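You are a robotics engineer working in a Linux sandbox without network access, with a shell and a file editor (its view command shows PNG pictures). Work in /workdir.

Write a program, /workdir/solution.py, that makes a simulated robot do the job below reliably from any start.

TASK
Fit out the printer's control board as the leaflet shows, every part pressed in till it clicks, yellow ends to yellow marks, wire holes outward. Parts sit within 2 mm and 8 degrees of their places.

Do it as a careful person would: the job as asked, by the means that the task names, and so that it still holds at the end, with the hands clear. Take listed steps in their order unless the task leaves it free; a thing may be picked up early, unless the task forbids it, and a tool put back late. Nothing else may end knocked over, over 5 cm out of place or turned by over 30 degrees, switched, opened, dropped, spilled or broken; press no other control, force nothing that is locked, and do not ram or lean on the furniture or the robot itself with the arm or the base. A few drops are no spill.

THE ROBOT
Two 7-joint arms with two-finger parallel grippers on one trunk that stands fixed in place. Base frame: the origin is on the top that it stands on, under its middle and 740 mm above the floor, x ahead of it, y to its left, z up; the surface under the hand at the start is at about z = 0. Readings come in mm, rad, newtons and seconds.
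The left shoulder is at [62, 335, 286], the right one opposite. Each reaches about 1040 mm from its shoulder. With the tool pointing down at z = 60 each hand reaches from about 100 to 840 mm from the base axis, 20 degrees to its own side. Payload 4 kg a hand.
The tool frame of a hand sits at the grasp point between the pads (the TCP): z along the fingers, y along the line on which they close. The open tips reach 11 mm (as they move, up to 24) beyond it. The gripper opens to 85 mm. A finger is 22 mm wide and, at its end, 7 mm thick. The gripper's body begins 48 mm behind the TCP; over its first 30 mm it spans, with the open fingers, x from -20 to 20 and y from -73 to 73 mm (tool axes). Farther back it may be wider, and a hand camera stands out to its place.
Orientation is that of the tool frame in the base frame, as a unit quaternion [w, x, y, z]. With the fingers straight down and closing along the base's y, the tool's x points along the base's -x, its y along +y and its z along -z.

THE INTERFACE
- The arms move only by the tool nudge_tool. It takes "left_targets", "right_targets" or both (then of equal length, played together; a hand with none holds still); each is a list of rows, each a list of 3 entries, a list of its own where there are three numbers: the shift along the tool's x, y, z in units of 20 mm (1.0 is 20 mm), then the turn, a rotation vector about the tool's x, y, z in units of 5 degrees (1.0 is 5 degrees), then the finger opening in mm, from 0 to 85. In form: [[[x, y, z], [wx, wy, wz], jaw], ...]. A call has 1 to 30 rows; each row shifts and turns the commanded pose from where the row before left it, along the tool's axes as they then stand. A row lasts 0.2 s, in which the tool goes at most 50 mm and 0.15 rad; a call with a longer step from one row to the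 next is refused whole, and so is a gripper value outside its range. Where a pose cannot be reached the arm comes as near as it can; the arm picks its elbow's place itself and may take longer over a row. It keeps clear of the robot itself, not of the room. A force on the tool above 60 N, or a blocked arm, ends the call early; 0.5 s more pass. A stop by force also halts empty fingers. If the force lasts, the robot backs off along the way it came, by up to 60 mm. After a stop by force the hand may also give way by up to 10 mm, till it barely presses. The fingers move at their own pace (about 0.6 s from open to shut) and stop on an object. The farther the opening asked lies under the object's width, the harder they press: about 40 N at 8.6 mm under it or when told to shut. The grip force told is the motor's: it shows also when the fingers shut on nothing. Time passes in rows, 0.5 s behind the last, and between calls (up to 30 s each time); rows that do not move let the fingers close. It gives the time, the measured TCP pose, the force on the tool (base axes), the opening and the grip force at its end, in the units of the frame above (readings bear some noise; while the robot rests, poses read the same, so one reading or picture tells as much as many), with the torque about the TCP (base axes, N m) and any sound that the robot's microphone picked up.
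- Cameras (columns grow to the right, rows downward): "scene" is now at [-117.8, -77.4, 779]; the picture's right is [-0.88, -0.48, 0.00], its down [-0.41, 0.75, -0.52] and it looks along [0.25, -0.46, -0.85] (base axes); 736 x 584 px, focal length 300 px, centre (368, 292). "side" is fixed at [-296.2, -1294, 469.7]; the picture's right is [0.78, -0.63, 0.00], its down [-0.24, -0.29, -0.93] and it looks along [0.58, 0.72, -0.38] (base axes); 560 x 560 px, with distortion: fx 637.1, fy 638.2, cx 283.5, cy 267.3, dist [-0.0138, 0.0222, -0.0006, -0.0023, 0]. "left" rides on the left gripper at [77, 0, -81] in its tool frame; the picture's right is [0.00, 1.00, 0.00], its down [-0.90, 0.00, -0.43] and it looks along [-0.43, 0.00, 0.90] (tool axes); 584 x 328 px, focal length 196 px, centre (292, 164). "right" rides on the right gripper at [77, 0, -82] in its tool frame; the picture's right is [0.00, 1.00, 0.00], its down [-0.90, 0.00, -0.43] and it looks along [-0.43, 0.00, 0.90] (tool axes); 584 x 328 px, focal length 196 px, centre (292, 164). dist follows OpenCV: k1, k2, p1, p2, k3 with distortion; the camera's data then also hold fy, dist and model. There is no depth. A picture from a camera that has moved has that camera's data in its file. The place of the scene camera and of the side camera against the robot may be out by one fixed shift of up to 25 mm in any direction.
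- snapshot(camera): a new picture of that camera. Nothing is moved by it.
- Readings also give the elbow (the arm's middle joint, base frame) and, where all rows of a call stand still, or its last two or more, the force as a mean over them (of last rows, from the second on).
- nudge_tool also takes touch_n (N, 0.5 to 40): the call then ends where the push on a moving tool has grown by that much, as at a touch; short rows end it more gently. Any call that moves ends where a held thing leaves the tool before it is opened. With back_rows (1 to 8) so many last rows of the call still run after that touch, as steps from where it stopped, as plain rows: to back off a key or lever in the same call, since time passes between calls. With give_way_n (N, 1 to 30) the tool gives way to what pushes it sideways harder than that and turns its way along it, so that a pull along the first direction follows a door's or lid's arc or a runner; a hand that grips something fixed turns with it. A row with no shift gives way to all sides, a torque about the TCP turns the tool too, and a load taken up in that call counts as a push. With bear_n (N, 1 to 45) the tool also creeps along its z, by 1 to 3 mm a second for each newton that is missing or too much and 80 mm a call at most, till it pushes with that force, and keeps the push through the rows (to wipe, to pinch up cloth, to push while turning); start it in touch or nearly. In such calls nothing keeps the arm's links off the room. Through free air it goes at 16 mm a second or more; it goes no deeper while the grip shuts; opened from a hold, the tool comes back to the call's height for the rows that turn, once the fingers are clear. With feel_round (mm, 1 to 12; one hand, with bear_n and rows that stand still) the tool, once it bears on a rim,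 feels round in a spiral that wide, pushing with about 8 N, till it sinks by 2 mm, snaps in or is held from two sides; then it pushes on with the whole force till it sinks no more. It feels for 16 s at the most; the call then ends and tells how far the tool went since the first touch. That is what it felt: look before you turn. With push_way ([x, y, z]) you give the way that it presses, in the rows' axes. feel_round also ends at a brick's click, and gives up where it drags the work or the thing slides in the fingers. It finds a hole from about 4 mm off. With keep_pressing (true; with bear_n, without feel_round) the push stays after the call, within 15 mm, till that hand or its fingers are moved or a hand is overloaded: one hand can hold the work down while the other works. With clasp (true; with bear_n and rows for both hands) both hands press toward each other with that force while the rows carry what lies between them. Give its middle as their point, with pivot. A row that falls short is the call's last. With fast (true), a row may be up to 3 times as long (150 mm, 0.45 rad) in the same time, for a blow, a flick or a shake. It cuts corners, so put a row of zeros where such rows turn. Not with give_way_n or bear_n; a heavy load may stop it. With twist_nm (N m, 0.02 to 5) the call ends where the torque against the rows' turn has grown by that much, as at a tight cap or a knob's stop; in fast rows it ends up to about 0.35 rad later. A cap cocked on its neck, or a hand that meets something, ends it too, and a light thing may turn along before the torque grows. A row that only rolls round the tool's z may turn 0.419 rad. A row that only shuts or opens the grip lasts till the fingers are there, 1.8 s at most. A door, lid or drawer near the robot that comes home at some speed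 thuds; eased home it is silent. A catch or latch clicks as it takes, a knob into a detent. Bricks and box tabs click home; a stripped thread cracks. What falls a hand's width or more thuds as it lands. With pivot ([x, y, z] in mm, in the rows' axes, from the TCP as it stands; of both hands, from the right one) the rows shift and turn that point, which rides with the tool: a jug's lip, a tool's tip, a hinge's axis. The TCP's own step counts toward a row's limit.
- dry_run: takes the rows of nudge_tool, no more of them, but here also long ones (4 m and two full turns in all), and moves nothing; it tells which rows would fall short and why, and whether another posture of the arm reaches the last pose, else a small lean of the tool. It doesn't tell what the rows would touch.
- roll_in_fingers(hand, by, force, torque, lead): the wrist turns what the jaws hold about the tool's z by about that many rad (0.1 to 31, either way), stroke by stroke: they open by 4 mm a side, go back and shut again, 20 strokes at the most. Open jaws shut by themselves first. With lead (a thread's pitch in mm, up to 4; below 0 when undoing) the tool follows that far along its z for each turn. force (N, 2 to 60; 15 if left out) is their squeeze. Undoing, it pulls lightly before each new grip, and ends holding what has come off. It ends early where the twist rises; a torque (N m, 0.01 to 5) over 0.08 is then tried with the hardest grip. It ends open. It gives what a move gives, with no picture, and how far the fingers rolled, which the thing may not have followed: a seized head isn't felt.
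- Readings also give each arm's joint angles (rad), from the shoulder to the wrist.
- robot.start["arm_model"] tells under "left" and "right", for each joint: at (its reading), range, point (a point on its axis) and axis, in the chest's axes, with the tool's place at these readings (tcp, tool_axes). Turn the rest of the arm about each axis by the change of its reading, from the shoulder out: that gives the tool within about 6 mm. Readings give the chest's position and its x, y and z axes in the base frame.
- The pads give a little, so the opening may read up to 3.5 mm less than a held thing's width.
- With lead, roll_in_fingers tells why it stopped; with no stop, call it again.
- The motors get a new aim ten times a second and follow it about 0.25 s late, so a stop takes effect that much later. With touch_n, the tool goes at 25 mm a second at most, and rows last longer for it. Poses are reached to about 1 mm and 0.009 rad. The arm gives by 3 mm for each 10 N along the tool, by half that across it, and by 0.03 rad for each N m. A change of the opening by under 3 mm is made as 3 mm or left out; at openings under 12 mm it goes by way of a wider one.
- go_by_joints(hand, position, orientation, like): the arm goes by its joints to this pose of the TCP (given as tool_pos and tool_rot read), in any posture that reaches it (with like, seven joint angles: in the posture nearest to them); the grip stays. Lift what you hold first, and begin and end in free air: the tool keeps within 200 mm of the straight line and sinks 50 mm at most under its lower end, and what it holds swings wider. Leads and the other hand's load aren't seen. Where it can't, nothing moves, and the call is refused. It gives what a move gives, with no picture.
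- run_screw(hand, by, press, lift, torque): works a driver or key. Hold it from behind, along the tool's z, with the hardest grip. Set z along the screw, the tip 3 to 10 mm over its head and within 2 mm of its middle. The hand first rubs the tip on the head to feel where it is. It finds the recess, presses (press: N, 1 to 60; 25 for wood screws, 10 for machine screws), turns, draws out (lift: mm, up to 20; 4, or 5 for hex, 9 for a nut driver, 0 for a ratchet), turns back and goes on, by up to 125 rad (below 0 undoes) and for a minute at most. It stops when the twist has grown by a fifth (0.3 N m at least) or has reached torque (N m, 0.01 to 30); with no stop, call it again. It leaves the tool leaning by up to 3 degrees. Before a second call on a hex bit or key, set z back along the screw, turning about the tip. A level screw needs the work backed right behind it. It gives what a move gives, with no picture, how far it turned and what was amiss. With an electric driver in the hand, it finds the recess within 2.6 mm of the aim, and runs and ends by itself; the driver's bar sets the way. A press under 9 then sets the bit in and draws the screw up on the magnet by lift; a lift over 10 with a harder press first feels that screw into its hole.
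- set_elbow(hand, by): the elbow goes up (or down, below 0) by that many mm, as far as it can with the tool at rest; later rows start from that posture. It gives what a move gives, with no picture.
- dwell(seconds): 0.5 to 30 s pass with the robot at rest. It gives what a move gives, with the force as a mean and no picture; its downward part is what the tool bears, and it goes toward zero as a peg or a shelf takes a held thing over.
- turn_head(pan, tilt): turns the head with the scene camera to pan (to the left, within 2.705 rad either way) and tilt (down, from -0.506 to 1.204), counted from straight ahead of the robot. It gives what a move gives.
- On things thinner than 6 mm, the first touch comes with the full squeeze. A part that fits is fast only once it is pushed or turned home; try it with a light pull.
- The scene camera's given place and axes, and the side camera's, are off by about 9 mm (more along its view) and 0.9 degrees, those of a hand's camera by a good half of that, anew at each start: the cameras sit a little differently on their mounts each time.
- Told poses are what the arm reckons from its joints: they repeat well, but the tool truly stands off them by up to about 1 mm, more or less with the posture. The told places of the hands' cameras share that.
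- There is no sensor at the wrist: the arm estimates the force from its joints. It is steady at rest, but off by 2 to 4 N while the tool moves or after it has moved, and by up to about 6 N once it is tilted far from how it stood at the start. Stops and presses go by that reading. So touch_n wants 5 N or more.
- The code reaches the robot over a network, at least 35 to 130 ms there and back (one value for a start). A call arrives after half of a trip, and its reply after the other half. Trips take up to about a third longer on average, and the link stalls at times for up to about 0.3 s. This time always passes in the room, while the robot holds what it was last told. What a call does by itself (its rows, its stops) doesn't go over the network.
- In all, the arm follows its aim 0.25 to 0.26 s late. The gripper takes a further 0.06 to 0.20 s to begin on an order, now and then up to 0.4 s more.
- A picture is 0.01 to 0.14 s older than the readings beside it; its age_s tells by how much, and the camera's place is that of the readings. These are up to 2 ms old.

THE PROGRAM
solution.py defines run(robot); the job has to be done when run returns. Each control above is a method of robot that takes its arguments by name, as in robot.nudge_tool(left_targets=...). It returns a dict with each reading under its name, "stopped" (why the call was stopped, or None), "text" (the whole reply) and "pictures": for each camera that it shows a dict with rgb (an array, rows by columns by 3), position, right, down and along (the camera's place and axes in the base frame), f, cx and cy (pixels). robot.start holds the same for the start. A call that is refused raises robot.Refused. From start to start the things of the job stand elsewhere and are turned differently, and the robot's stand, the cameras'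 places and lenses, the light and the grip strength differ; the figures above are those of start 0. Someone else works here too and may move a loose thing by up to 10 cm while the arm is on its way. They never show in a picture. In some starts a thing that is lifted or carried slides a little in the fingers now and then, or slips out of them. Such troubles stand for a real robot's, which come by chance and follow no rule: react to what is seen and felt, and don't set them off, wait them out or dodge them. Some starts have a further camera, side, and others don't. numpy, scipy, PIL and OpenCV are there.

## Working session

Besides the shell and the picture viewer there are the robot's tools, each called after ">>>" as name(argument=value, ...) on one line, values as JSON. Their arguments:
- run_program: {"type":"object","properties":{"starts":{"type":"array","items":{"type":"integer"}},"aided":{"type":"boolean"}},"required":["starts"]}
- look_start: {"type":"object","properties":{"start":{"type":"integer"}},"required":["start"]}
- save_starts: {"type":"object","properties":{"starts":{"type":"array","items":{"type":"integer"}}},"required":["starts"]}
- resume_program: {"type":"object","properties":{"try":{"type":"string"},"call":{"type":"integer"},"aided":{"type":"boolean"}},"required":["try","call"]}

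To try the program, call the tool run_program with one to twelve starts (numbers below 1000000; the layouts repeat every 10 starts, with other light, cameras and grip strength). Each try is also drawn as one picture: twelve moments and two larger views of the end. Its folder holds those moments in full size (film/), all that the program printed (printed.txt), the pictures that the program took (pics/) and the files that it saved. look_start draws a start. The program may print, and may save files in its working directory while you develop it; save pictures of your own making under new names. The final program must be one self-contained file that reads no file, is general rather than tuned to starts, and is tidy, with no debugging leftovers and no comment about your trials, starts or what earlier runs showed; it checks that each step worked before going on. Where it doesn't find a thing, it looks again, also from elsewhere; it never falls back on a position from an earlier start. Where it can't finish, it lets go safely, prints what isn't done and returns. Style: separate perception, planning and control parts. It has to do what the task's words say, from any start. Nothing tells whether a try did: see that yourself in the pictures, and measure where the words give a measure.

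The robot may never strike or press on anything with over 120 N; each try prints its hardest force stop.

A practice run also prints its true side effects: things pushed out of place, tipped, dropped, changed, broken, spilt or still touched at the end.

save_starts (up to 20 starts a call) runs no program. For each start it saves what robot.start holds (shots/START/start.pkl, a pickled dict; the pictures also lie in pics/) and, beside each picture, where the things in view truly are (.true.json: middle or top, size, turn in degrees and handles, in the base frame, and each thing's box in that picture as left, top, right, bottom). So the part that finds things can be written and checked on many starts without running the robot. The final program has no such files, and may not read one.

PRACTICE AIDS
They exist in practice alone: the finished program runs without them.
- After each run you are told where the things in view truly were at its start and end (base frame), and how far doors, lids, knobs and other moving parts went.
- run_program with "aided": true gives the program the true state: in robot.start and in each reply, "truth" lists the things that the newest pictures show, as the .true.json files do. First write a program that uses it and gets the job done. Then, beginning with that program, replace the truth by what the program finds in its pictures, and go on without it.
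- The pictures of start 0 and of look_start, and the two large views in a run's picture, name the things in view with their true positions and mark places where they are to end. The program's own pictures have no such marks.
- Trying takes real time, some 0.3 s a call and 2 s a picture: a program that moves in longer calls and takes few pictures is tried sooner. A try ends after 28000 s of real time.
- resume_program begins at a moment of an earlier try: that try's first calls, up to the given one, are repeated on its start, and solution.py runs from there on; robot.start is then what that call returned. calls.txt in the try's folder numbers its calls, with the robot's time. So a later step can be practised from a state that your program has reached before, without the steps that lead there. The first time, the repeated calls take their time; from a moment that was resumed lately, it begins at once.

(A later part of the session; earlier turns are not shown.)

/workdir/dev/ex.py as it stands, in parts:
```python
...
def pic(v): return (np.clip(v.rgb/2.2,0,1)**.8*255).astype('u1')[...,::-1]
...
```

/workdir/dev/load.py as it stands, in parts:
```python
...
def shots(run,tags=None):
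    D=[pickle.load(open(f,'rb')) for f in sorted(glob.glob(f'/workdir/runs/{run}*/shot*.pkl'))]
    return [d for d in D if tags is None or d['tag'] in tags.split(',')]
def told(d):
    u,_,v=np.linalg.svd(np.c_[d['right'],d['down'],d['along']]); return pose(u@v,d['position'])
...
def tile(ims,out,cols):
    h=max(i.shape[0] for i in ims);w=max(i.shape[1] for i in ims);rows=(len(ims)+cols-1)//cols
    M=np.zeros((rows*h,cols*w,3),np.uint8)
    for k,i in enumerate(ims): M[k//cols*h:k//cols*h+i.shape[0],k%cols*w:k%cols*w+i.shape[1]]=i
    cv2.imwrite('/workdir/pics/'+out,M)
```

```bash
cd /workdir && cat dev/ex.py dev/t4.py dev/t6.py dev/t1.py dev/exp_insert.py dev/t_moves.py
```

```text
"""experiment helpers on top of the real library"""
import sys; sys.path.insert(0,'/workdir/dev')
from load import *
TRUTH=pickle.load(open('/workdir/dev/truth.pkl','rb'))
def post():
    return Solids.block((-52,-52,0),(52,52,45))+Solids.block((-112,-36,74),(76,36,100))+Solids.block((-22,-22,0),(22,22,900))
def furn(s,extra=()):
    F=post()
    for t in TRUTH[s%10]+list(extra):
        at=shift(t['centre'][0],t['centre'][1],0)@turn(EZ,t['yaw']);a,b,c=np.array(t['size'])/(2,2,1)
        if t['name']=='thing': F+=Solids.block((-a,-b,0),(a,b,c),at)
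        if t['name']=='leaflet':
            for k in range(12): F+=Solids.block((-a,-b+k*14,0),(a,b,(k+1)*c/12),at)
    return F
class Lab:
    def __init__(s,robot,start,board,extra=()):
        s.r=robot;s.rd=dict(robot.start)
        if 'arm_model' not in robot.start: robot.start['arm_model']=pickle.load(open('/workdir/shots/0/start.pkl','rb'))['arm_model']
        s.arm={h:Arm(robot,s.rd,h) for h in HANDS};s.F=furn(start,extra);s.board=board;s.n=0
        s.C=Solids.block((-75,-110,-26),(75,110,10),board)
        for t in TRUTH[start%10]:
            at=shift(t['centre'][0],t['centre'][1],0)@turn(EZ,t['yaw']);a,b,c=np.array(t['size'])/(2,2,1)
            if t['name'] in('parts holder','scrap tray'): s.C+=Solids.block((-a,-b,0),(a,b,c),at)
            elif t['name']=='fan bridge': s.C+=Solids.block((-a,-22,0),(a,22,40),at)
            elif t['name'] not in('thing','leaflet'): s.C+=Solids.block((-14,-14,0),(14,14,t['foot_top_z'][1]),at)
    def motion(s,h):
        a=s.arm[h];o=s.arm[HANDS[h=='left']]
        return Motion(a.chain,s.F,s.C,o.balls(),a.gap,a.load)
    def go(s,h,goal,need=6):
        a=s.arm[h];m=s.motion(h)
        if m.hand_room([goal],low=True)[0]<need: print('no room',goal[:3,3]);return False
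        legs=m.plan(a.tool,a.joints,goal)
        if legs is None: print('no way',goal[:3,3]);return False
        for k,x in legs:
            if k=='swing':
                try: a.swing(x)
                except Trouble as e: print(e,goal[:3,3]);return False
            else:
                r=a.line(x)
                if r['stopped']: raise Trouble(r['stopped'])
        e=apart(a.tool,goal)
        if e[0]>2: print('short',e,[k for k,_ in legs],a.joints)
        return e[0]<2
    def snap(s,h,tag):
        a=s.arm[h];v=a.look();s.n+=1
        pickle.dump((tag,{**v.__dict__,'rgb':v.rgb.astype('f2'),'free':None}),open(f'v{s.n:03d}.pkl','wb'));return v
    def around(s,h,target,tag,views):
        V=[]
        for az,lean,dist in views:
            if s.go(h,s.arm[h].camera.aimed(np.array(target,float),dist,az,lean)): V.append(s.snap(h,tag))
        return V
def log(a,tag=''):
    t=a.readings['text'];print(tag,'pos',a.tool[:3,3],'F',a.force,'M',a._reading('moment'),'gap',a.gap,a._reading('grip_force'),a.readings['stopped'],[l for l in t.split('\n') if 'sound' in l or 'click' in l or 'felt' in l or 'feel' in l],flush=True)
def views(run,tags=None):
    out=[]
    for f in sorted(glob.glob(f'/workdir/runs/{run}*/v*.pkl')):
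        tag,d=pickle.load(open(f,'rb'))
        if tags is None or tag in tags.split(','):
            d['rgb']=d['rgb'].astype('f');v=View(**d);v.tag=tag;v.free=clear_of_gripper(v,3);out.append(v)
    return out
def rest(shape,R,xy):
    T=pose(R);p=apply(T,shape.corners.reshape(-1,3));c=apply(T,shape.outline.mean(0))
    return shift(xy[0]-c[0],xy[1]-c[1],-p[:,2].min())@T
def locate(S,V,xy,Rs,step=30,r=19):
    W=[v.window(np.r_[xy,8]+r*(2*CORNER_BITS-1),0) for v in V];o=[]
    for R in Rs:
        for a in range(0,360,step):
            T=rest(S,(turn(EZ,a)@R)[:3,:3],xy)
            o.append((sum(Comparison(v,w,[(S,T)],1.5,1,true_colours=True).cost() for v,w in zip(V[:3],W)),T))
    o.sort(key=lambda o:o[0]);res=[]
    for _,T in o[:4]:
        T,_,c=fit_pose(S,T,V,[2.5,1.5,.7],true_colours=True,windows=W);res.append((sum(x.cost() for x in c),T))
    res.sort(key=lambda o:o[0]);T=fit_pose(S,res[0][1],V,[0])[0]
    print('located',[round(r[0]) for r in res],apply(T,S.outline.mean(0)),np.degrees(untwist(T)[3:]))
    return T
def pic(v): return (np.clip(v.rgb/2.2,0,1)**.8*255).astype('u1')[...,::-1]
def _logged(f):
    def g(self,control,**kw):
        fh=open('mycalls.txt','a');q0=self.joints;t0=time.time()
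        try: r=f(self,control,**kw)
        except Trouble as e:
            print(control,self.hand,'REFUSED',e,'from',q0,self.tool[:3,3],{k:np.round(v,2) for k,v in kw.items() if 'targets' not in k and k!='hand'},file=fh);raise
        print(control,self.hand,f'{time.time()-t0:.1f}s t={r["t"]}',self.tool[:3,3],'q',self.joints,'F',self.force,'gap',self.gap,r['stopped'],{k:np.round(v,2) if k!='hand' else v for k,v in kw.items() if k not in('hand','position','orientation') and 'targets' not in k},file=fh)
        return r
    return g
Arm._call=_logged(Arm._call)
def good_views(L,h,target,n=3,dist=115):
    a=L.arm[h];m=L.motion(h);C=[]
    for az in range(0,360,30):
        for lean in(20,5,-15,-35):
            t=a.camera.aimed(np.array(target,float),dist+(15 if lean<0 else 0),az,lean)
            if m.hand_room([t],low=True)[0]>8 and len(m.ranked(t,a.joints)): C.append(t)
    out=[];d=lambda t:unit((t@a.camera.mount)[:3,3]-target)
    C.sort(key=lambda t:apart(t,a.tool)[1])
    while C and len(out)<n:
        t=max(C,key=lambda t:min([np.linalg.norm(d(t)-d(o)) for o in out]+[.9])-apart(t,out[-1] if out else a.tool)[1]/400);out.append(t)
    return out
def see(L,h,kind,xy,tag,n=3):
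    V=[L.snap(h,tag) for t in good_views(L,h,np.r_[xy,8],n) if L.go(h,t)]
    return locate(kind.shape,V,xy,[pose(r[:3,:3]) for r in kind.rests])
def snd(r): return {k:v for k,v in r.items() if k not in('pictures','text','truth','t','stopped','stops so far') and not k.startswith(('left','right','chest','head'))}
def pick(L,h,kind,m,tag):
    a=L.arm[h];g=m.grasp;P=m.start
    T=P@g.tool;print(tag,'grasp',kind.handles.index(g.handle),m.cost,np.array(g.margins),tilt_of(T),tilt_of(m.end@g.tool),'cam z',(T@CAMERA_MOUNT)[2,3])
    a.open_to(g.handle.width+12,3)
    if not L.go(h,hover_over(T),-50): raise Trouble('hover')
    v=L.snap(h,tag+'_hover');P2=fit_pose(kind.shape,P,[v],[1,0],prior=held_near(P,(1,1,.3),(1,1,2)))[0];print('hover fix',P2[:3,3]-P[:3,3]);P=P2;T=P@g.tool
    a.line(shift(0,0,3)@T@shift(0,0,-10));a.line(T,8);log(a,'at grasp');print(a.tool[:3,3]-T[:3,3]);v=L.snap(h,tag+'_at')
    held=inverse(v.tool)@P;held[1,3]-=apply(held,g.handle.middle)[1]
    a.open_to(g.handle.width-10,3);log(a,'closed')
    a.line(shift(0,0,60)@a.tool,20);L.snap(h,tag+'_lift')
    a.load=placed(kind.balls(),held);a.width=g.handle.width
    return held
def part_at(a,held,goal): return untwist(inverse(goal)@a.tool@held)*np.r_[1,1,1,57.3,57.3,57.3]
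def probe(L,h,kind,held,goal,offs,tag):
    a=L.arm[h];tool=lambda x,y,z:goal@shift(x,y,kind.travel+z)@inverse(held)
    for x,y in offs:
        a.line(tool(x,y,1.5),10);a.settle_at(tool(x,y,1.5),.3);f0=a.force;p0=part_at(a,held,goal)[:2]
        r=a.run_rows([inverse(a.tool)@shift(0,0,-1.4)@a.tool]*4);print(tag,'probe',(x,y),p0,'->',part_at(a,held,goal)[:3]-(0,0,kind.travel),'F',a.force-f0,a.readings['stopped'] or '',snd(r) or '',flush=True)
        a.run_rows([inverse(a.tool)@shift(0,0,2.8)@a.tool]*2)
def push(L,h,kind,held,goal,tag):
    a=L.arm[h];top=goal@shift(0,0,kind.travel+1)@inverse(held);a.line(top,10);a.settle_at(top);f0=a.force
    for i in range(14):
        r=a.run_rows([inverse(a.tool)@shift(0,0,-1.5)@a.tool])
        print(tag,'push',i,part_at(a,held,goal),'F',a.force-f0,snd(r) or '',flush=True)
        if snd(r) or (a.force-f0)[2]>30 or r['stopped']: print(r['text'][-300:]);break
    L.snap(h,tag+'_in');a.open_to(a.width+5,3);a.load=None
    a.line(shift(0,0,35)@a.tool@shift(0,0,-15),10);L.snap(h,tag+'_done')
def start0(robot):
    from t_moves import true_bench
    B=shift(245.3,-480.2,25.6)
    L=Lab(robot,0,B,[dict(name='thing',centre=[545,-900,83],size=[249,190,165],yaw=90),dict(name='thing',centre=[545,0,83],size=[249,190,165],yaw=90)])
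    h='right';a=L.arm[h];a.camera.mount=CAMERA_MOUNT@np.load('/workdir/dev/corr0r.npy');a.camera.blur=.45
    L.bench=true_bench(0,np.random.default_rng(0));L.bench.board=B
    import load; load.HANDS=('right',);MovePlanner._options.__defaults__=(('right',),5)
    return L,h,a
def fit_part(L,h,seat,xy,tag,offs=()):
    a=L.arm[h];kind=seat.kind;part=min(L.bench.parts,key=lambda p:np.linalg.norm(p.centre[:2]-xy));part.kind=kind
    for n in range(3):
        a.open_to(85,3)
        if kind is BRIDGE:
            V=[L.snap(h,tag) for t in good_views(L,h,np.r_[xy,25],3,170) if L.go(h,t)]
            part.pose=min([fit_pose(kind.shape,T,V,[4,2,1,0])[::2] for T in(part.pose,shift(part.centre)@turn(EZ,180)@shift(-part.centre)@part.pose)],key=lambda r:sum(c.cost() for c in r[1]))[0]
        else: part.pose=see(L,h,kind,xy,tag)
        m=MovePlanner(L.bench,{k:L.motion(k) for k in HANDS},part,seat).next_move()
        if m is None: print('no move',tag);return
        held=pick(L,h,kind,m,tag);goal=m.end
        if m.seat: break
        if not L.go(h,shift(0,0,30)@goal@inverse(held),-50): raise Trouble('no way')
        a.line(shift(0,0,.3)@goal@inverse(held),8);log(a,'down');a.open_to(a.width+10,3);a.load=None;a.line(hover_over(a.tool),12);L.snap(h,tag+'_down')
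        part.pose=goal;xy=part.centre[:2];L.C=L.bench.clutter()
    if not L.go(h,shift(0,0,kind.travel+25)@goal@inverse(held),-50): raise Trouble('no way')
    v=L.snap(h,tag+'_above');B=fit_pose(BOARD,L.board,[v],[1,0],prior=held_near(L.board,1,.1))[0];print('board',untwist(inverse(L.board)@B)*np.r_[1,1,1,57,57,57])
    a.line(shift(0,0,kind.travel+5)@goal@inverse(held));v=L.snap(h,tag+'_near');B=fit_pose(BOARD,B,[v],[1,0],prior=held_near(L.board,1,.1))[0];print('board',untwist(inverse(L.board)@B)*np.r_[1,1,1,57,57,57])
    pickle.dump((held,goal,part.pose,B),open(tag+'.pkl','wb'))
    goal=B@inverse(L.board)@goal
    probe(L,h,kind,held,goal,offs,tag);a.line(shift(0,0,kind.travel+5)@goal@inverse(held));L.snap(h,tag+'_near2');push(L,h,kind,held,goal,tag)
    part.pose=goal;part.seat=seat
from ex import *
st=pickle.load(open('/workdir/shots/0/start.pkl','rb'))
CH={h:Chain(st['arm_model'][h],np.array(st['chest position'])) for h in HANDS}
POSTB=np.array([(0,0,20,58)]+[(x,0,88,40) for x in(-90,-60,-30,0,25,48)]+[(0,0,z,24) for z in range(110,400,20)],float)
def survey(s):
    cams={h:HandCamera(h) for h in HANDS};V=[]
    for d in shots(f'005_start{s}'):
        balls=np.vstack([POSTB]+[CH[h].column for h in HANDS])
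        v=cams[d['hand']].view(d,told(d)@inverse(CAMERA_MOUNT),d['state'][d['hand']+'_finger_gap'],balls);v.tag=d['tag'];V.append(v)
    S=[v for v in V if v.tag=='sur'];t=time.time()
    B=find_board(S);t1=time.time()
    for n,h in enumerate(('right','left')):
        vs=[v for v in V[::-1] if v.hand==h and v.shows(apply(B,BOARD.outline)).sum()>=4]
        if not vs: continue
        cams[h].mount,B2,cams[h].blur=calibrate(vs,B,1 if n else 20)
        if not n: B=B2
        print(s,h,len(vs),untwist(inverse(CAMERA_MOUNT)@cams[h].mount)*np.r_[1,1,1,57,57,57],untwist(B2)*np.r_[1,1,1,57,57,57],cams[h].blur,round(t1-t,1),round(time.time()-t1,1))
    return [cams[v.hand].revised(v) for v in S],B
if __name__=='__main__':
  ims=[];out={}
  for s in range(10):
    S,B=survey(s);H=find_holders(S);print('   holders',[(h[:2,3].round(1).tolist(),round(np.degrees(untwist(h)[5]),1)) for h in H],[t['centre'][:2] for t in TRUTH[s] if t['name']=='parts holder'])
    M=TopMap()
    for v in S: M.add(v,bare_top(v))
    low=Solids.of(PLATE,B)
    for h in H: low+=Solids.of(HOLDER,h)
    F=M.furniture(low);out[s]=(S,B,H)
    P=np.c_[GRID.reshape(-1,3),np.zeros(GRID.size//3)]
    im=np.zeros(GRID.shape,'u1');im[M.bare]=130
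    for z,c in((5,2),(120,0)): im[...,c][(F.clearance(P+(0,0,z,0))<0).reshape(GRID.shape[:2])]=255
    for t in TRUTH[s]:
        if t['name'] in('thing','leaflet'): cv2.polylines(im,[np.rint((cv2.boxPoints((t['centre'][:2],t['size'][:2],t['yaw']))-(XS[0],YS[0]))/STEP).astype('i')],True,(0,255,0))
    cv2.putText(im,str(len(F.items)),(2,34),0,.5,(255,255,255));ims.append(im[20:350])
  tile(ims,'m.png',5);pickle.dump(out,open('sur.pkl','wb'))
from t1 import *
B=shift(245.3,-480.2,25.6);H=[shift(220,-720,0),shift(220,-240,0)];cs=[]
for ids,xy in(((1,2,3),(333,-113)),((18,19,20),(181,-902)),((29,30,31),(45,-510)),((40,41,42),(383,-822)),((47,48,49),(322,-820))):
    bl=[];t=time.time()
    for i in ids:
        v=V('015',i);b=find_blobs(v,bare_top(v),B,H,v.free<0);bl.append(min(b,key=lambda b:np.linalg.norm(b.pose[:2,3]-xy)))
    t1=time.time();like={k:np.mean([b.likeness(k) for b in bl]) for k in KINDS};m=max(like.values());kinds=[k for k in KINDS if like[k]>m-.25]
    R=recognise(bl,kinds,[0],False)
    print([b.size.round() for b in bl],[(k.name,round(like[k],2)) for k in kinds],round(t1-t,2),round(time.time()-t1,1))
    for r in R: print('   ',r.kind.name,apply(r.pose,r.kind.middle),r.pose[2,:3],round(r.explained,2),round(r.cost))
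    r=R[0];cs+=[Comparison(b.view,b.view.window(apply(r.pose,r.kind.shape.outline),6),[(r.kind.shape,r.pose)],true_colours=True) for b in bl[:2]]
show(cs[:6],'m.png',cols=2,size=150)
for i in (4,): 
    v=V('015',i);R=confirm(EXTRUDER,shift(333.87,-113.41,0)@EXTRUDER.rests[0],v);print(R.explained)
from ex import *
def V(run,i):
    tag,d=pickle.load(open(glob.glob(f'/workdir/runs/{run}*/v{int(i):03d}.pkl')[0],'rb'));d['rgb']=d['rgb'].astype('f');v=View(**d);v.tag=tag;v.free=clear_of_gripper(v,3);return v
if __name__=='__main__':
  for i in(5,12,22,44):
    v=V('015',i);b=placed(hand_balls(v.gap),v.tool);h=b[:,2]-b[:,3];k=np.argsort(h)[:3];print(v.tag,v.tool[:3].round(2).tolist(),h[k],hand_balls(v.gap)[k].round(1).tolist())
  held,goal,P,B=pickle.load(open(glob.glob('/workdir/runs/015*/fuse.pkl')[0],'rb'));print(P,held)
  for i in(18,19,20,21,22):
    v=V('015',i);T,info,c=fit_pose(FUSE_20.shape,P,[v],[1,0]);print(i,apply(T,FUSE_20.middle),v.camera[:3,3],T[2,:3])
import sys; sys.path.insert(0,'/workdir/dev')
from ex import *
def run(robot):
    L,h,a=start0(robot);S=leaflet_seats()
    L.go('left',shift(300,330,350)@tool_pointing(180,0))
    offs=[(0,0),(.8,0),(-.8,0),(0,.8),(0,-.8),(1.6,0),(-1.6,0),(0,1.6),(0,-1.6)]
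    for x in[(S[4],(333,-113),'extr'),(S[5],(181,-902),'fuse'),(S[9],(45,-510),'radio'),(S[14],(383,-822),'bridge')]:
        fit_part(L,h,*x,offs)
    print('.\n'*700)
from ex import *
KN={'stepper driver':STEPPER,'extruder driver':EXTRUDER,'plug-in relay':RELAY,'radio module':RADIO,'narrow terminal block':NARROW,'wide terminal block':WIDE,'fan bridge':BRIDGE}
def true_bench(s,rng):
    T=TRUTH[s%10];hs=[t['centre'] for t in T if t['name']=='parts holder'];m=np.median(hs,0) if s%10!=9 else np.array([220,-180,0])
    B=shift(m[0]+25.5,m[1],25.5) if s%10!=0 else shift(245.5,-480,25.5)
    b=Bench(furn(s,[dict(name='thing',centre=[545,-900,83],size=[249,190,165],yaw=90),dict(name='thing',centre=[545,0,83],size=[249,190,165],yaw=90)] if s%10==0 else []),Solids.block((-75,-110,-26),(75,110,-17),B),B)
    fuses=[FUSE_10,FUSE_15,FUSE_20]
    for t in T:
        at=shift(t['centre'][0],t['centre'][1],0)@turn(EZ,t['yaw']);x,y,z=np.array(t['size'])/(2,2,1)
        if t['name'] in('parts holder','scrap tray'): b.fixtures+=Solids.block((-x,-y,0),(x,y,z),at)
        elif t['name'] not in('thing','leaflet'):
            k=KN.get(t['name']) or fuses.pop()
            rs=sorted(k.rests,key=lambda r:abs(np.degrees(np.arccos(r[2,2].clip(-1,1)))-t['tilt'])+abs(apply(r,k.hull)[:,2].max()-t['foot_top_z'][1]+t['foot_top_z'][0])+rng.random())
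            yaw=rng.uniform(0,360)
            if k is BRIDGE:
                y=rs[0][:2,1];yaw=t['yaw']-np.degrees(np.arctan2(y[1],y[0]))+180*rng.integers(2)
            b.parts.append(Part(k,shift(t['centre'][0],t['centre'][1],max(0,t['foot_top_z'][0]))@turn(EZ,yaw)@rs[0],doubt=1.5))
    b.spots=np.array([(x,y) for x in range(0,480,25) for y in range(-950,400,25) if np.hypot(x-60,abs(y)-330)>100])
    return b
if __name__=='__main__':
  st=pickle.load(open('/workdir/shots/0/start.pkl','rb'))
  ch={h:Chain(st['arm_model'][h],np.array(st['chest position'])) for h in HANDS}
  for s in map(int,sys.argv[1:]):
    rng=np.random.default_rng(s);b=true_bench(s,rng)
    M={h:Motion(ch[h],b.furniture,b.clutter(),ch[HANDS[h=='left']].column,40) for h in HANDS}
    for seat in leaflet_seats():
        p=next(p for p in b.parts if p.kind is seat.kind and not p.seat);txt=f'{s} {seat.label:8s} {p.centre.round()} up{p.pose[2,:3].round(1)}';t=time.time()
        for n in range(5):
            m=MovePlanner(b,M,p,seat).next_move()
            if m is None: txt+=' NONE';break
            txt+=f' | {m.hand[0]} h{p.kind.handles.index(m.grasp.handle)} {tilt_of(m.start@m.grasp.tool):.0f}>{tilt_of(m.end@m.grasp.tool):.0f} c{m.cost:.1f}'+('' if m.seat else f' @{m.end[:2,3].round()}');p.pose=m.end
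            if m.seat: break
        p.seat=seat;p.pose=b.board@seat.pose
        print(txt,f'{time.time()-t:.1f}s',flush=True)
```

```bash
cd /workdir && python3 - <<'E'
import pickle
T=pickle.load(open('dev/truth.pkl','rb'))
for s in range(10):
    print(s,[(t['name'][:6],[round(c) for c in t['centre'][:2]],[round(c) for c in t['size']],round(t['yaw'])) for t in T[s] if t['name'] in('thing','leaflet','scrap tray')])
import numpy as np
for s in range(20):
    st=pickle.load(open(f'shots/{s}/start.pkl','rb'));p=st['pictures']['scene'];a=np.array(p['along']);o=np.array(p['position']);print(s,(o-a*o[2]/a[2]).round(),st['head pan, tilt'],np.round(st['left_tool_pos']),np.round(st['right_tool_pos']),st['left_finger_gap'])
print(st.keys())
E
sed -n 1,30p runs/015*/mycalls.txt | cut -c1-200; cat dev/vi.py
```

```text
0 [('leafle', [549, -432], [420, 193, 265], -87)]
1 [('leafle', [504, -510], [420, 193, 265], -95), ('scrap ', [185, 130], [110, 120, 30], -90), ('thing', [505, -70], [249, 170, 165], 90)]
2 [('leafle', [555, -186], [420, 193, 265], -100)]
3 [('thing', [524, -620], [249, 170, 165], 90), ('thing', [555, 280], [249, 170, 165], 90), ('leafle', [538, -89], [420, 193, 265], -85)]
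4 [('thing', [525, -620], [249, 170, 165], 90), ('leafle', [498, -106], [420, 193, 265], -91)]
5 [('leafle', [485, -506], [420, 193, 265], -91), ('scrap ', [185, 130], [110, 120, 30], -90), ('thing', [505, -70], [249, 170, 165], 90), ('leafle', [469, 390], [420, 193, 265], -90)]
6 [('leafle', [500, -431], [420, 193, 265], -93), ('scrap ', [185, 130], [110, 120, 30], -90), ('thing', [505, -70], [249, 170, 165], 90)]
7 [('thing', [525, -620], [249, 170, 165], 90), ('leafle', [549, -145], [420, 193, 265], -96)]
8 [('thing', [524, -620], [249, 170, 165], 90), ('leafle', [549, -237], [420, 193, 265], -89)]
9 [('thing', [525, -620], [249, 170, 165], 90), ('leafle', [541, -163], [420, 193, 265], -94)]
0 [ 111. -498.    0.] [-1.072, 1.019] [460. -18. 359.] [ 206. -782.  272.] 85.0
1 [ 236. -397.    0.] [-0.787, 1.025] [544.  -0. 326.] [  62. -677.  316.] 85.2
2 [ 273. -190.    0.] [-0.414, 1.101] [376. -19. 265.] [ 440. -611.  278.] 85.2
3 [ 196. -167.   -0.] [-0.438, 1.175] [537. -84. 287.] [ 401. -487.  326.] 85.2
4 [ 188. -152.    0.] [-0.412, 1.187] [374. -43. 262.] [ 396. -586.  359.] 85.3
5 [  16. -423.    0.] [-1.176, 1.114] [373. -49. 259.] [  64. -676.  340.] 85.3
6 [ 252. -582.    0.] [-0.955, 0.909] [369. -71. 359.] [  62. -676.  327.] 85.2
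7 [ 169. -253.    0.] [-0.654, 1.154] [460. -12. 359.] [ 419. -466.  316.] 85.2
8 [ 243. -251.    0.] [-0.557, 1.098] [460. -19. 359.] [ 488. -555.  301.] 85.3
9 [ 312. -179.    0.] [-0.363, 1.072] [543.  30. 327.] [ 437. -323.  277.] 85.3
10 [ 314. -419.    0.] [-0.723, 0.969] [372. -55. 265.] [ 168. -663.  326.] 85.1
11 [ 179. -521.    0.] [-0.995, 0.977] [540. -56. 313.] [  65. -801.  283.] 85.2
12 [ 175. -173.    0.] [-0.478, 1.19] [542. -38. 322.] [ 208. -781.  288.] 85.3
13 [ 226. -152.    0.] [-0.375, 1.154] [537. -80. 316.] [ 346. -523.  353.] 85.1
14 [ 191. -107.    0.] [-0.297, 1.201] [375. -37. 256.] [ 397. -485.  327.] 85.2
15 [ 104. -439.    0.] [-1.028, 1.065] [538. -75. 298.] [  62. -676.  357.] 85.1
16 [ 264. -755.    0.] [-1.059, 0.812] [372. -58. 336.] [  62. -677.  318.] 85.3
17 [ 193. -212.    0.] [-0.541, 1.157] [539. -71. 312.] [ 459. -545.  344.] 85.3
18 [307. -78.   0.] [-0.164, 1.1] [460. -23. 360.] [ 346. -303.  358.] 85.1
19 [ 189. -113.    0.] [-0.314, 1.201] [369.  72. 348.] [ 404. -364.  284.] 85.2
dict_keys(['stopped', 'text', 't', 'left_tool_pos', 'left_tool_rot', 'left_wrist_force', 'left_moment', 'left_finger_gap', 'left_grip_force', 'left_joint angles', 'left_elbow', 'right_tool_pos', 'right_tool_rot', 'right_wrist_force', 'right_moment', 'right_finger_gap', 'right_grip_force', 'right_joint angles', 'right_elbow', 'chest position', 'chest axes', 'head pan, tilt', 'pictures', 'arm_model'])
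go_by_joints left 2.6s t=4.5 [299.8 330.2 350.1] q [ 1.31 -0.4   0.87  1.9   0.3   1.51  2.65] F [ 1.1  0.4 -0.2] gap 85.0 None {'like': array([ 1.32, -0.4 ,  0.88,  1.89,  0.31,  1.52,  2.64])}
nudge_tool left 0.4s t=5.2 [299.9 330.3 350.2] q [ 1.3  -0.39  0.87  1.9   0.3   1.51  2.64] F [ 1.4  0.5 -0.2] gap 85.0 None {}
nudge_tool right 0.9s t=6.4 [ 206.4 -781.7  272.3] q [-1.05  0.43  0.32  1.44 -0.14  1.29 -1.76] F [ 0.1 -0.1  0. ] gap 85.0 None {}
go_by_joints right 1.6s t=9.1 [ 568.1 -653.3  307.4] q [-0.74  0.39  0.09  1.59 -0.75  0.8  -1.61] F [-1.9 -1.5 -0.6] gap 85.0 None {'like': array([-0.74,  0.39,  0.09,  1.59, -0.74,  0.8 , -1.61])}
go_by_joints right 1.1s t=11.6 [ 719.1 -439.8  363.4] q [-0.42  0.36 -0.13  1.74 -1.36  0.31 -1.46] F [-1.6 -1.3 -0.6] gap 85.0 None {'like': array([-0.43,  0.36, -0.14,  1.74, -1.35,  0.31, -1.47])}
go_by_joints right 1.0s t=12.6 [ 706.5 -433.5  440.4] q [-0.42  0.24 -0.13  1.74 -1.35  0.32 -1.47] F [-1.9 -1.4 -1.7] gap 85.0 None {'like': array([-0.43,  0.24, -0.14,  1.74, -1.35,  0.31, -1.47])}
go_by_joints right 2.1s t=15.8 [ 489.1 -103.8  280.1] q [-0.05  0.17 -0.8   2.1  -2.07 -0.49 -1.5 ] F [-1.2 -0.9 -0.5] gap 85.0 None {'like': array([-0.1 ,  0.18, -0.86,  2.1 , -2.05, -0.5 , -1.51])}
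go_by_joints right 1.6s t=18.4 [210.1 -36.2 152.4] q [ 0.37  0.56 -0.99  1.98 -2.68 -1.01 -1.15] F [ 0.8 -1.9 -0.1] gap 85.0 None {'like': array([ 0.37,  0.55, -0.97,  1.98, -2.69, -1.  , -1.13])}
go_by_joints right 1.3s t=20.1 [ 386.6 -113.1  106.9] q [ 0.17  0.53 -0.62  2.04 -2.56 -0.68 -1.18] F [0.1 0.  0.1] gap 85.0 None {'like': array([ 0.18,  0.53, -0.61,  2.04, -2.56, -0.67, -1.18])}
nudge_tool right 0.6s t=21.0 [ 385.  -113.9   36.5] q [ 0.3   0.66 -0.45  2.1  -2.38 -0.47 -1.35] F [ 0.6 -0.1  0.7] gap 85.0 None {}
nudge_tool right 0.7s t=22.2 [ 385.4 -113.2  105.8] q [ 0.17  0.53 -0.62  2.04 -2.55 -0.67 -1.19] F [ 0.4  0.2 -0.6] gap 85.0 None {}
go_by_joints right 2.6s t=26.2 [ 288.5 -289.1  368.2] q [ 0.44  0.12 -0.58  1.89 -2.54 -1.81 -1.52] F [-1.9 -1.6 -1. ] gap 85.0 None {'like': array([ 0.37,  0.13, -0.65,  1.89, -2.54, -1.82, -1.52])}
go_by_joints right 2.5s t=31.3 [ 498.7 -190.   228.5] q [ 0.13  0.17 -0.35  2.21 -2.12 -0.31 -1.21] F [-1.3 -0.2  0.4] gap 85.0 None {'like': array([ 0.14,  0.17, -0.34,  2.2 , -2.13, -0.31, -1.2 ])}
go_by_joints right 2.7s t=34.7 [445.1  94.9 346.3] q [ 0.4   0.18 -0.37  1.99 -1.19  0.15 -0.49] F [-1.  -0.8  0.9] gap 85.0 None {'like': array([ 0.44,  0.17, -0.32,  1.99, -1.21,  0.16, -0.48])}
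go_by_joints right 0.7s t=35.8 [448.4  96.1 282.8] q [ 0.39  0.3  -0.38  2.   -1.2   0.14 -0.48] F [-1.9 -0.3  0.7] gap 85.0 None {'like': array([ 0.44,  0.29, -0.32,  1.99, -1.21,  0.16, -0.48])}
go_by_joints right 2.5s t=40.4 [ 311.1 -150.9  109.7] q [ 0.71  0.53 -0.03  1.95  0.14  1.    0.22] F [-0.6 -0.4  0.4] gap 85.0 None {'like': array([ 0.72,  0.53, -0.01,  1.95,  0.13,  1.  ,  0.23])}
nudge_tool right 0.9s t=41.3 [ 310.1 -151.3   48.4] q [ 0.71  0.67 -0.02  1.99  0.16  0.83  0.19] F [-0.8 -1.5  1. ] gap 85.0 None {}
nudge_tool right 0.7s t=42.4 [ 310.2 -151.3  108.6] q [ 0.7   0.53 -0.04  1.95  0.15  1.    0.21] F [ 0.  -1.5  0.7] gap 85.0 None {}
go_by_joints right 2.1s t=45.8 [295.1 -91.1 109.4] q [ 0.55  0.48  0.05  2.05 -0.43  0.84 -0.7 ] F [-0.3  0.3 -0.2] gap 85.0 None {'like': array([ 0.55,  0.48,  0.05,  2.05, -0.43,  0.84, -0.7 ])}
nudge_tool right 0.9s t=46.7 [294.7 -90.7  49.2] q [ 0.52  0.63  0.01  2.09 -0.5   0.67 -0.61] F [-1.3 -0.5  1.1] gap 85.0 None {}
nudge_tool right 2.9s t=52.3 [295.  -90.7  49.7] q [ 0.52  0.63  0.01  2.09 -0.5   0.67 -0.61] F [-1.  -0.4  0.5] gap 24.5 None {}
nudge_tool right 0.9s t=53.3 [295.4 -91.2 120.5] q [ 0.56  0.46  0.05  2.04 -0.42  0.87 -0.72] F [ 0.   0.3 -0.5] gap 24.5 None {}
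go_by_joints right 1.6s t=56.5 [321.4 -69.6 156.6] q [ 0.98  0.6   0.29  1.64 -0.12  1.31 -1.59] F [-0.1 -0.4 -0.3] gap 24.5 None {'like': array([ 1.  ,  0.61,  0.32,  1.63, -0.13,  1.32, -1.58])}
go_by_joints right 0.8s t=57.6 [328.5 -58.8 201. ] q [ 0.98  0.48  0.3   1.63 -0.12  1.32 -1.58] F [-1.  -0.7  0. ] gap 24.5 None {'like': array([ 1.  ,  0.49,  0.32,  1.63, -0.13,  1.32, -1.58])}
go_by_joints right 2.5s t=60.8 [326.9 -61.9 109.4] q [ 1.45  1.24  0.61  1.23  0.15  1.76 -2.42] F [-1.7 -2.5 -0.8] gap 24.5 None {'like': array([ 1.44,  1.24,  0.58,  1.23,  0.16,  1.76, -2.44])}
nudge_tool right 0.8s t=61.7 [326.6 -62.9  39.1] q [ 1.43  1.37  0.58  1.16  0.09  1.71 -2.47] F [-2.2 -2.6 -0.5] gap 24.5 None {}
nudge_tool right 0.6s t=62.5 [328.3 -77.   26.7] q [ 1.43  1.38  0.58  1.21  0.09  1.66 -2.48] F [-2.5 -2.4  0.2] gap 24.5 None {}
nudge_tool right 0.6s t=63.5 [329.2 -86.3  19.9] q [ 1.44  1.38  0.58  1.25  0.09  1.61 -2.49] F [-3.1 -2.4 -0.5] gap 24.5 None {}
nudge_tool right 0.7s t=64.9 [329.2 -86.3  19.8] q [ 1.44  1.38  0.58  1.25  0.09  1.61 -2.49] F [-2.9 -2.4 -0.5] gap 3.1 None {}
nudge_tool right 0.8s t=66.0 [328.5 -85.6  80.2] q [ 1.45  1.26  0.59  1.31  0.14  1.65 -2.46] F [-1.1 -2.8 -0.9] gap 3.1 None {}
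# vi.py run idx,idx,... out cols scale [x0 y0 x1 y1]   (file numbers)
from ex import *
run,idx,out,cols,sc=sys.argv[1:6];c=list(map(int,sys.argv[6:10]));ims=[]
for i in idx.split(','):
    tag,d=pickle.load(open(glob.glob(f'/workdir/runs/{run}*/v{int(i):03d}.pkl')[0],'rb'));d['rgb']=d['rgb'].astype('f');im=pic(View(**d))
    if c: im=im[c[1]:c[3],c[0]:c[2]]
    im=cv2.resize(im,None,fx=float(sc),fy=float(sc),interpolation=cv2.INTER_CUBIC);cv2.putText(im,f'{i} {tag}',(3,14),0,.5,(0,255,255),1);ims.append(im)
tile(ims,out,int(cols))
```

View /workdir/start0/pics/000_scene.png

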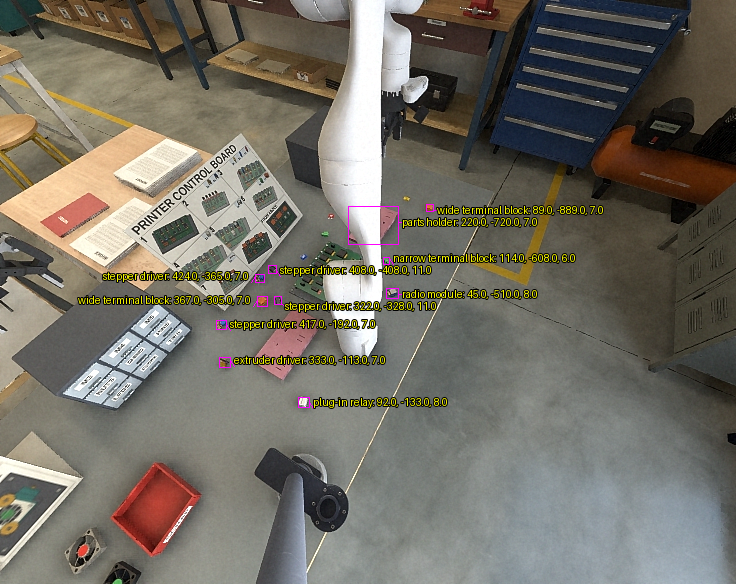

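```bash
cd /workdir/dev && python3 - <<'E'
from ex import *
for s in (3,5):
  for d in shots(f'005_start{s}'):
    T=told(d);print(s,d['tag'],d['hand'],T[:3,3].round(),'along',T[:3,2],'down',T[:3,1])
ims=[]
S=pickle.load(open('sur.pkl','rb'))[5][0]
for v in S[:4]:
    im=pic(v).copy();im[v.free==0]//=2;ims.append(im)
tile(ims,'m.png',2)
E
```

```text
3 sur right [ 232. -760.  329.] along [-0. -0. -1.] down [ 0.  1. -0.]
3 sur right [ 262. -540.  330.] along [-0.  0. -1.] down [ 0.  1. -0.]
3 sur right [ 231. -681.  330.] along [ 0.  0. -1.] down [-0.01 -1.   -0.  ]
3 sur left [ 230. -300.  330.] along [ 0.    0.01 -1.  ] down [-0.    1.    0.01]
3 sur left [230. -79. 329.] along [ 0.  0. -1.] down [-0.  1.  0.]
3 sur left [260. -39. 330.] along [ 0.  0. -1.] down [-0. -1. -0.]
3 board left [ 266. -208.  170.] along [-0. -0. -1.] down [ 1. -0. -0.]
3 leaf left [ 331. -206.  261.] along [ 0.5  -0.   -0.86] down [0.86 0.   0.5 ]
5 sur right [ 231. -759.  330.] along [-0.  0. -1.] down [0. 1. 0.]
5 sur right [ 261. -540.  328.] along [-0.  0. -1.] down [-0.  1.  0.]
5 sur right [ 230. -680.  330.] along [ 0.  0. -1.] down [ 0. -1. -0.]
5 sur left [ 230. -299.  330.] along [ 0. -0. -1.] down [ 0.  1. -0.]
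5 sur left [230. -78. 329.] along [-0.   -0.01 -1.  ] down [-0.    1.   -0.01]
5 sur left [259. -39. 331.] along [ 0.01 -0.   -1.  ] down [ 0.01 -1.    0.  ]
5 board right [ 231. -535.  170.] along [-0.  0. -1.] down [1.   0.01 0.  ]
5 leaf right [ 330. -537.  260.] along [ 0.51 -0.   -0.86] down [ 0.86 -0.    0.51]
```

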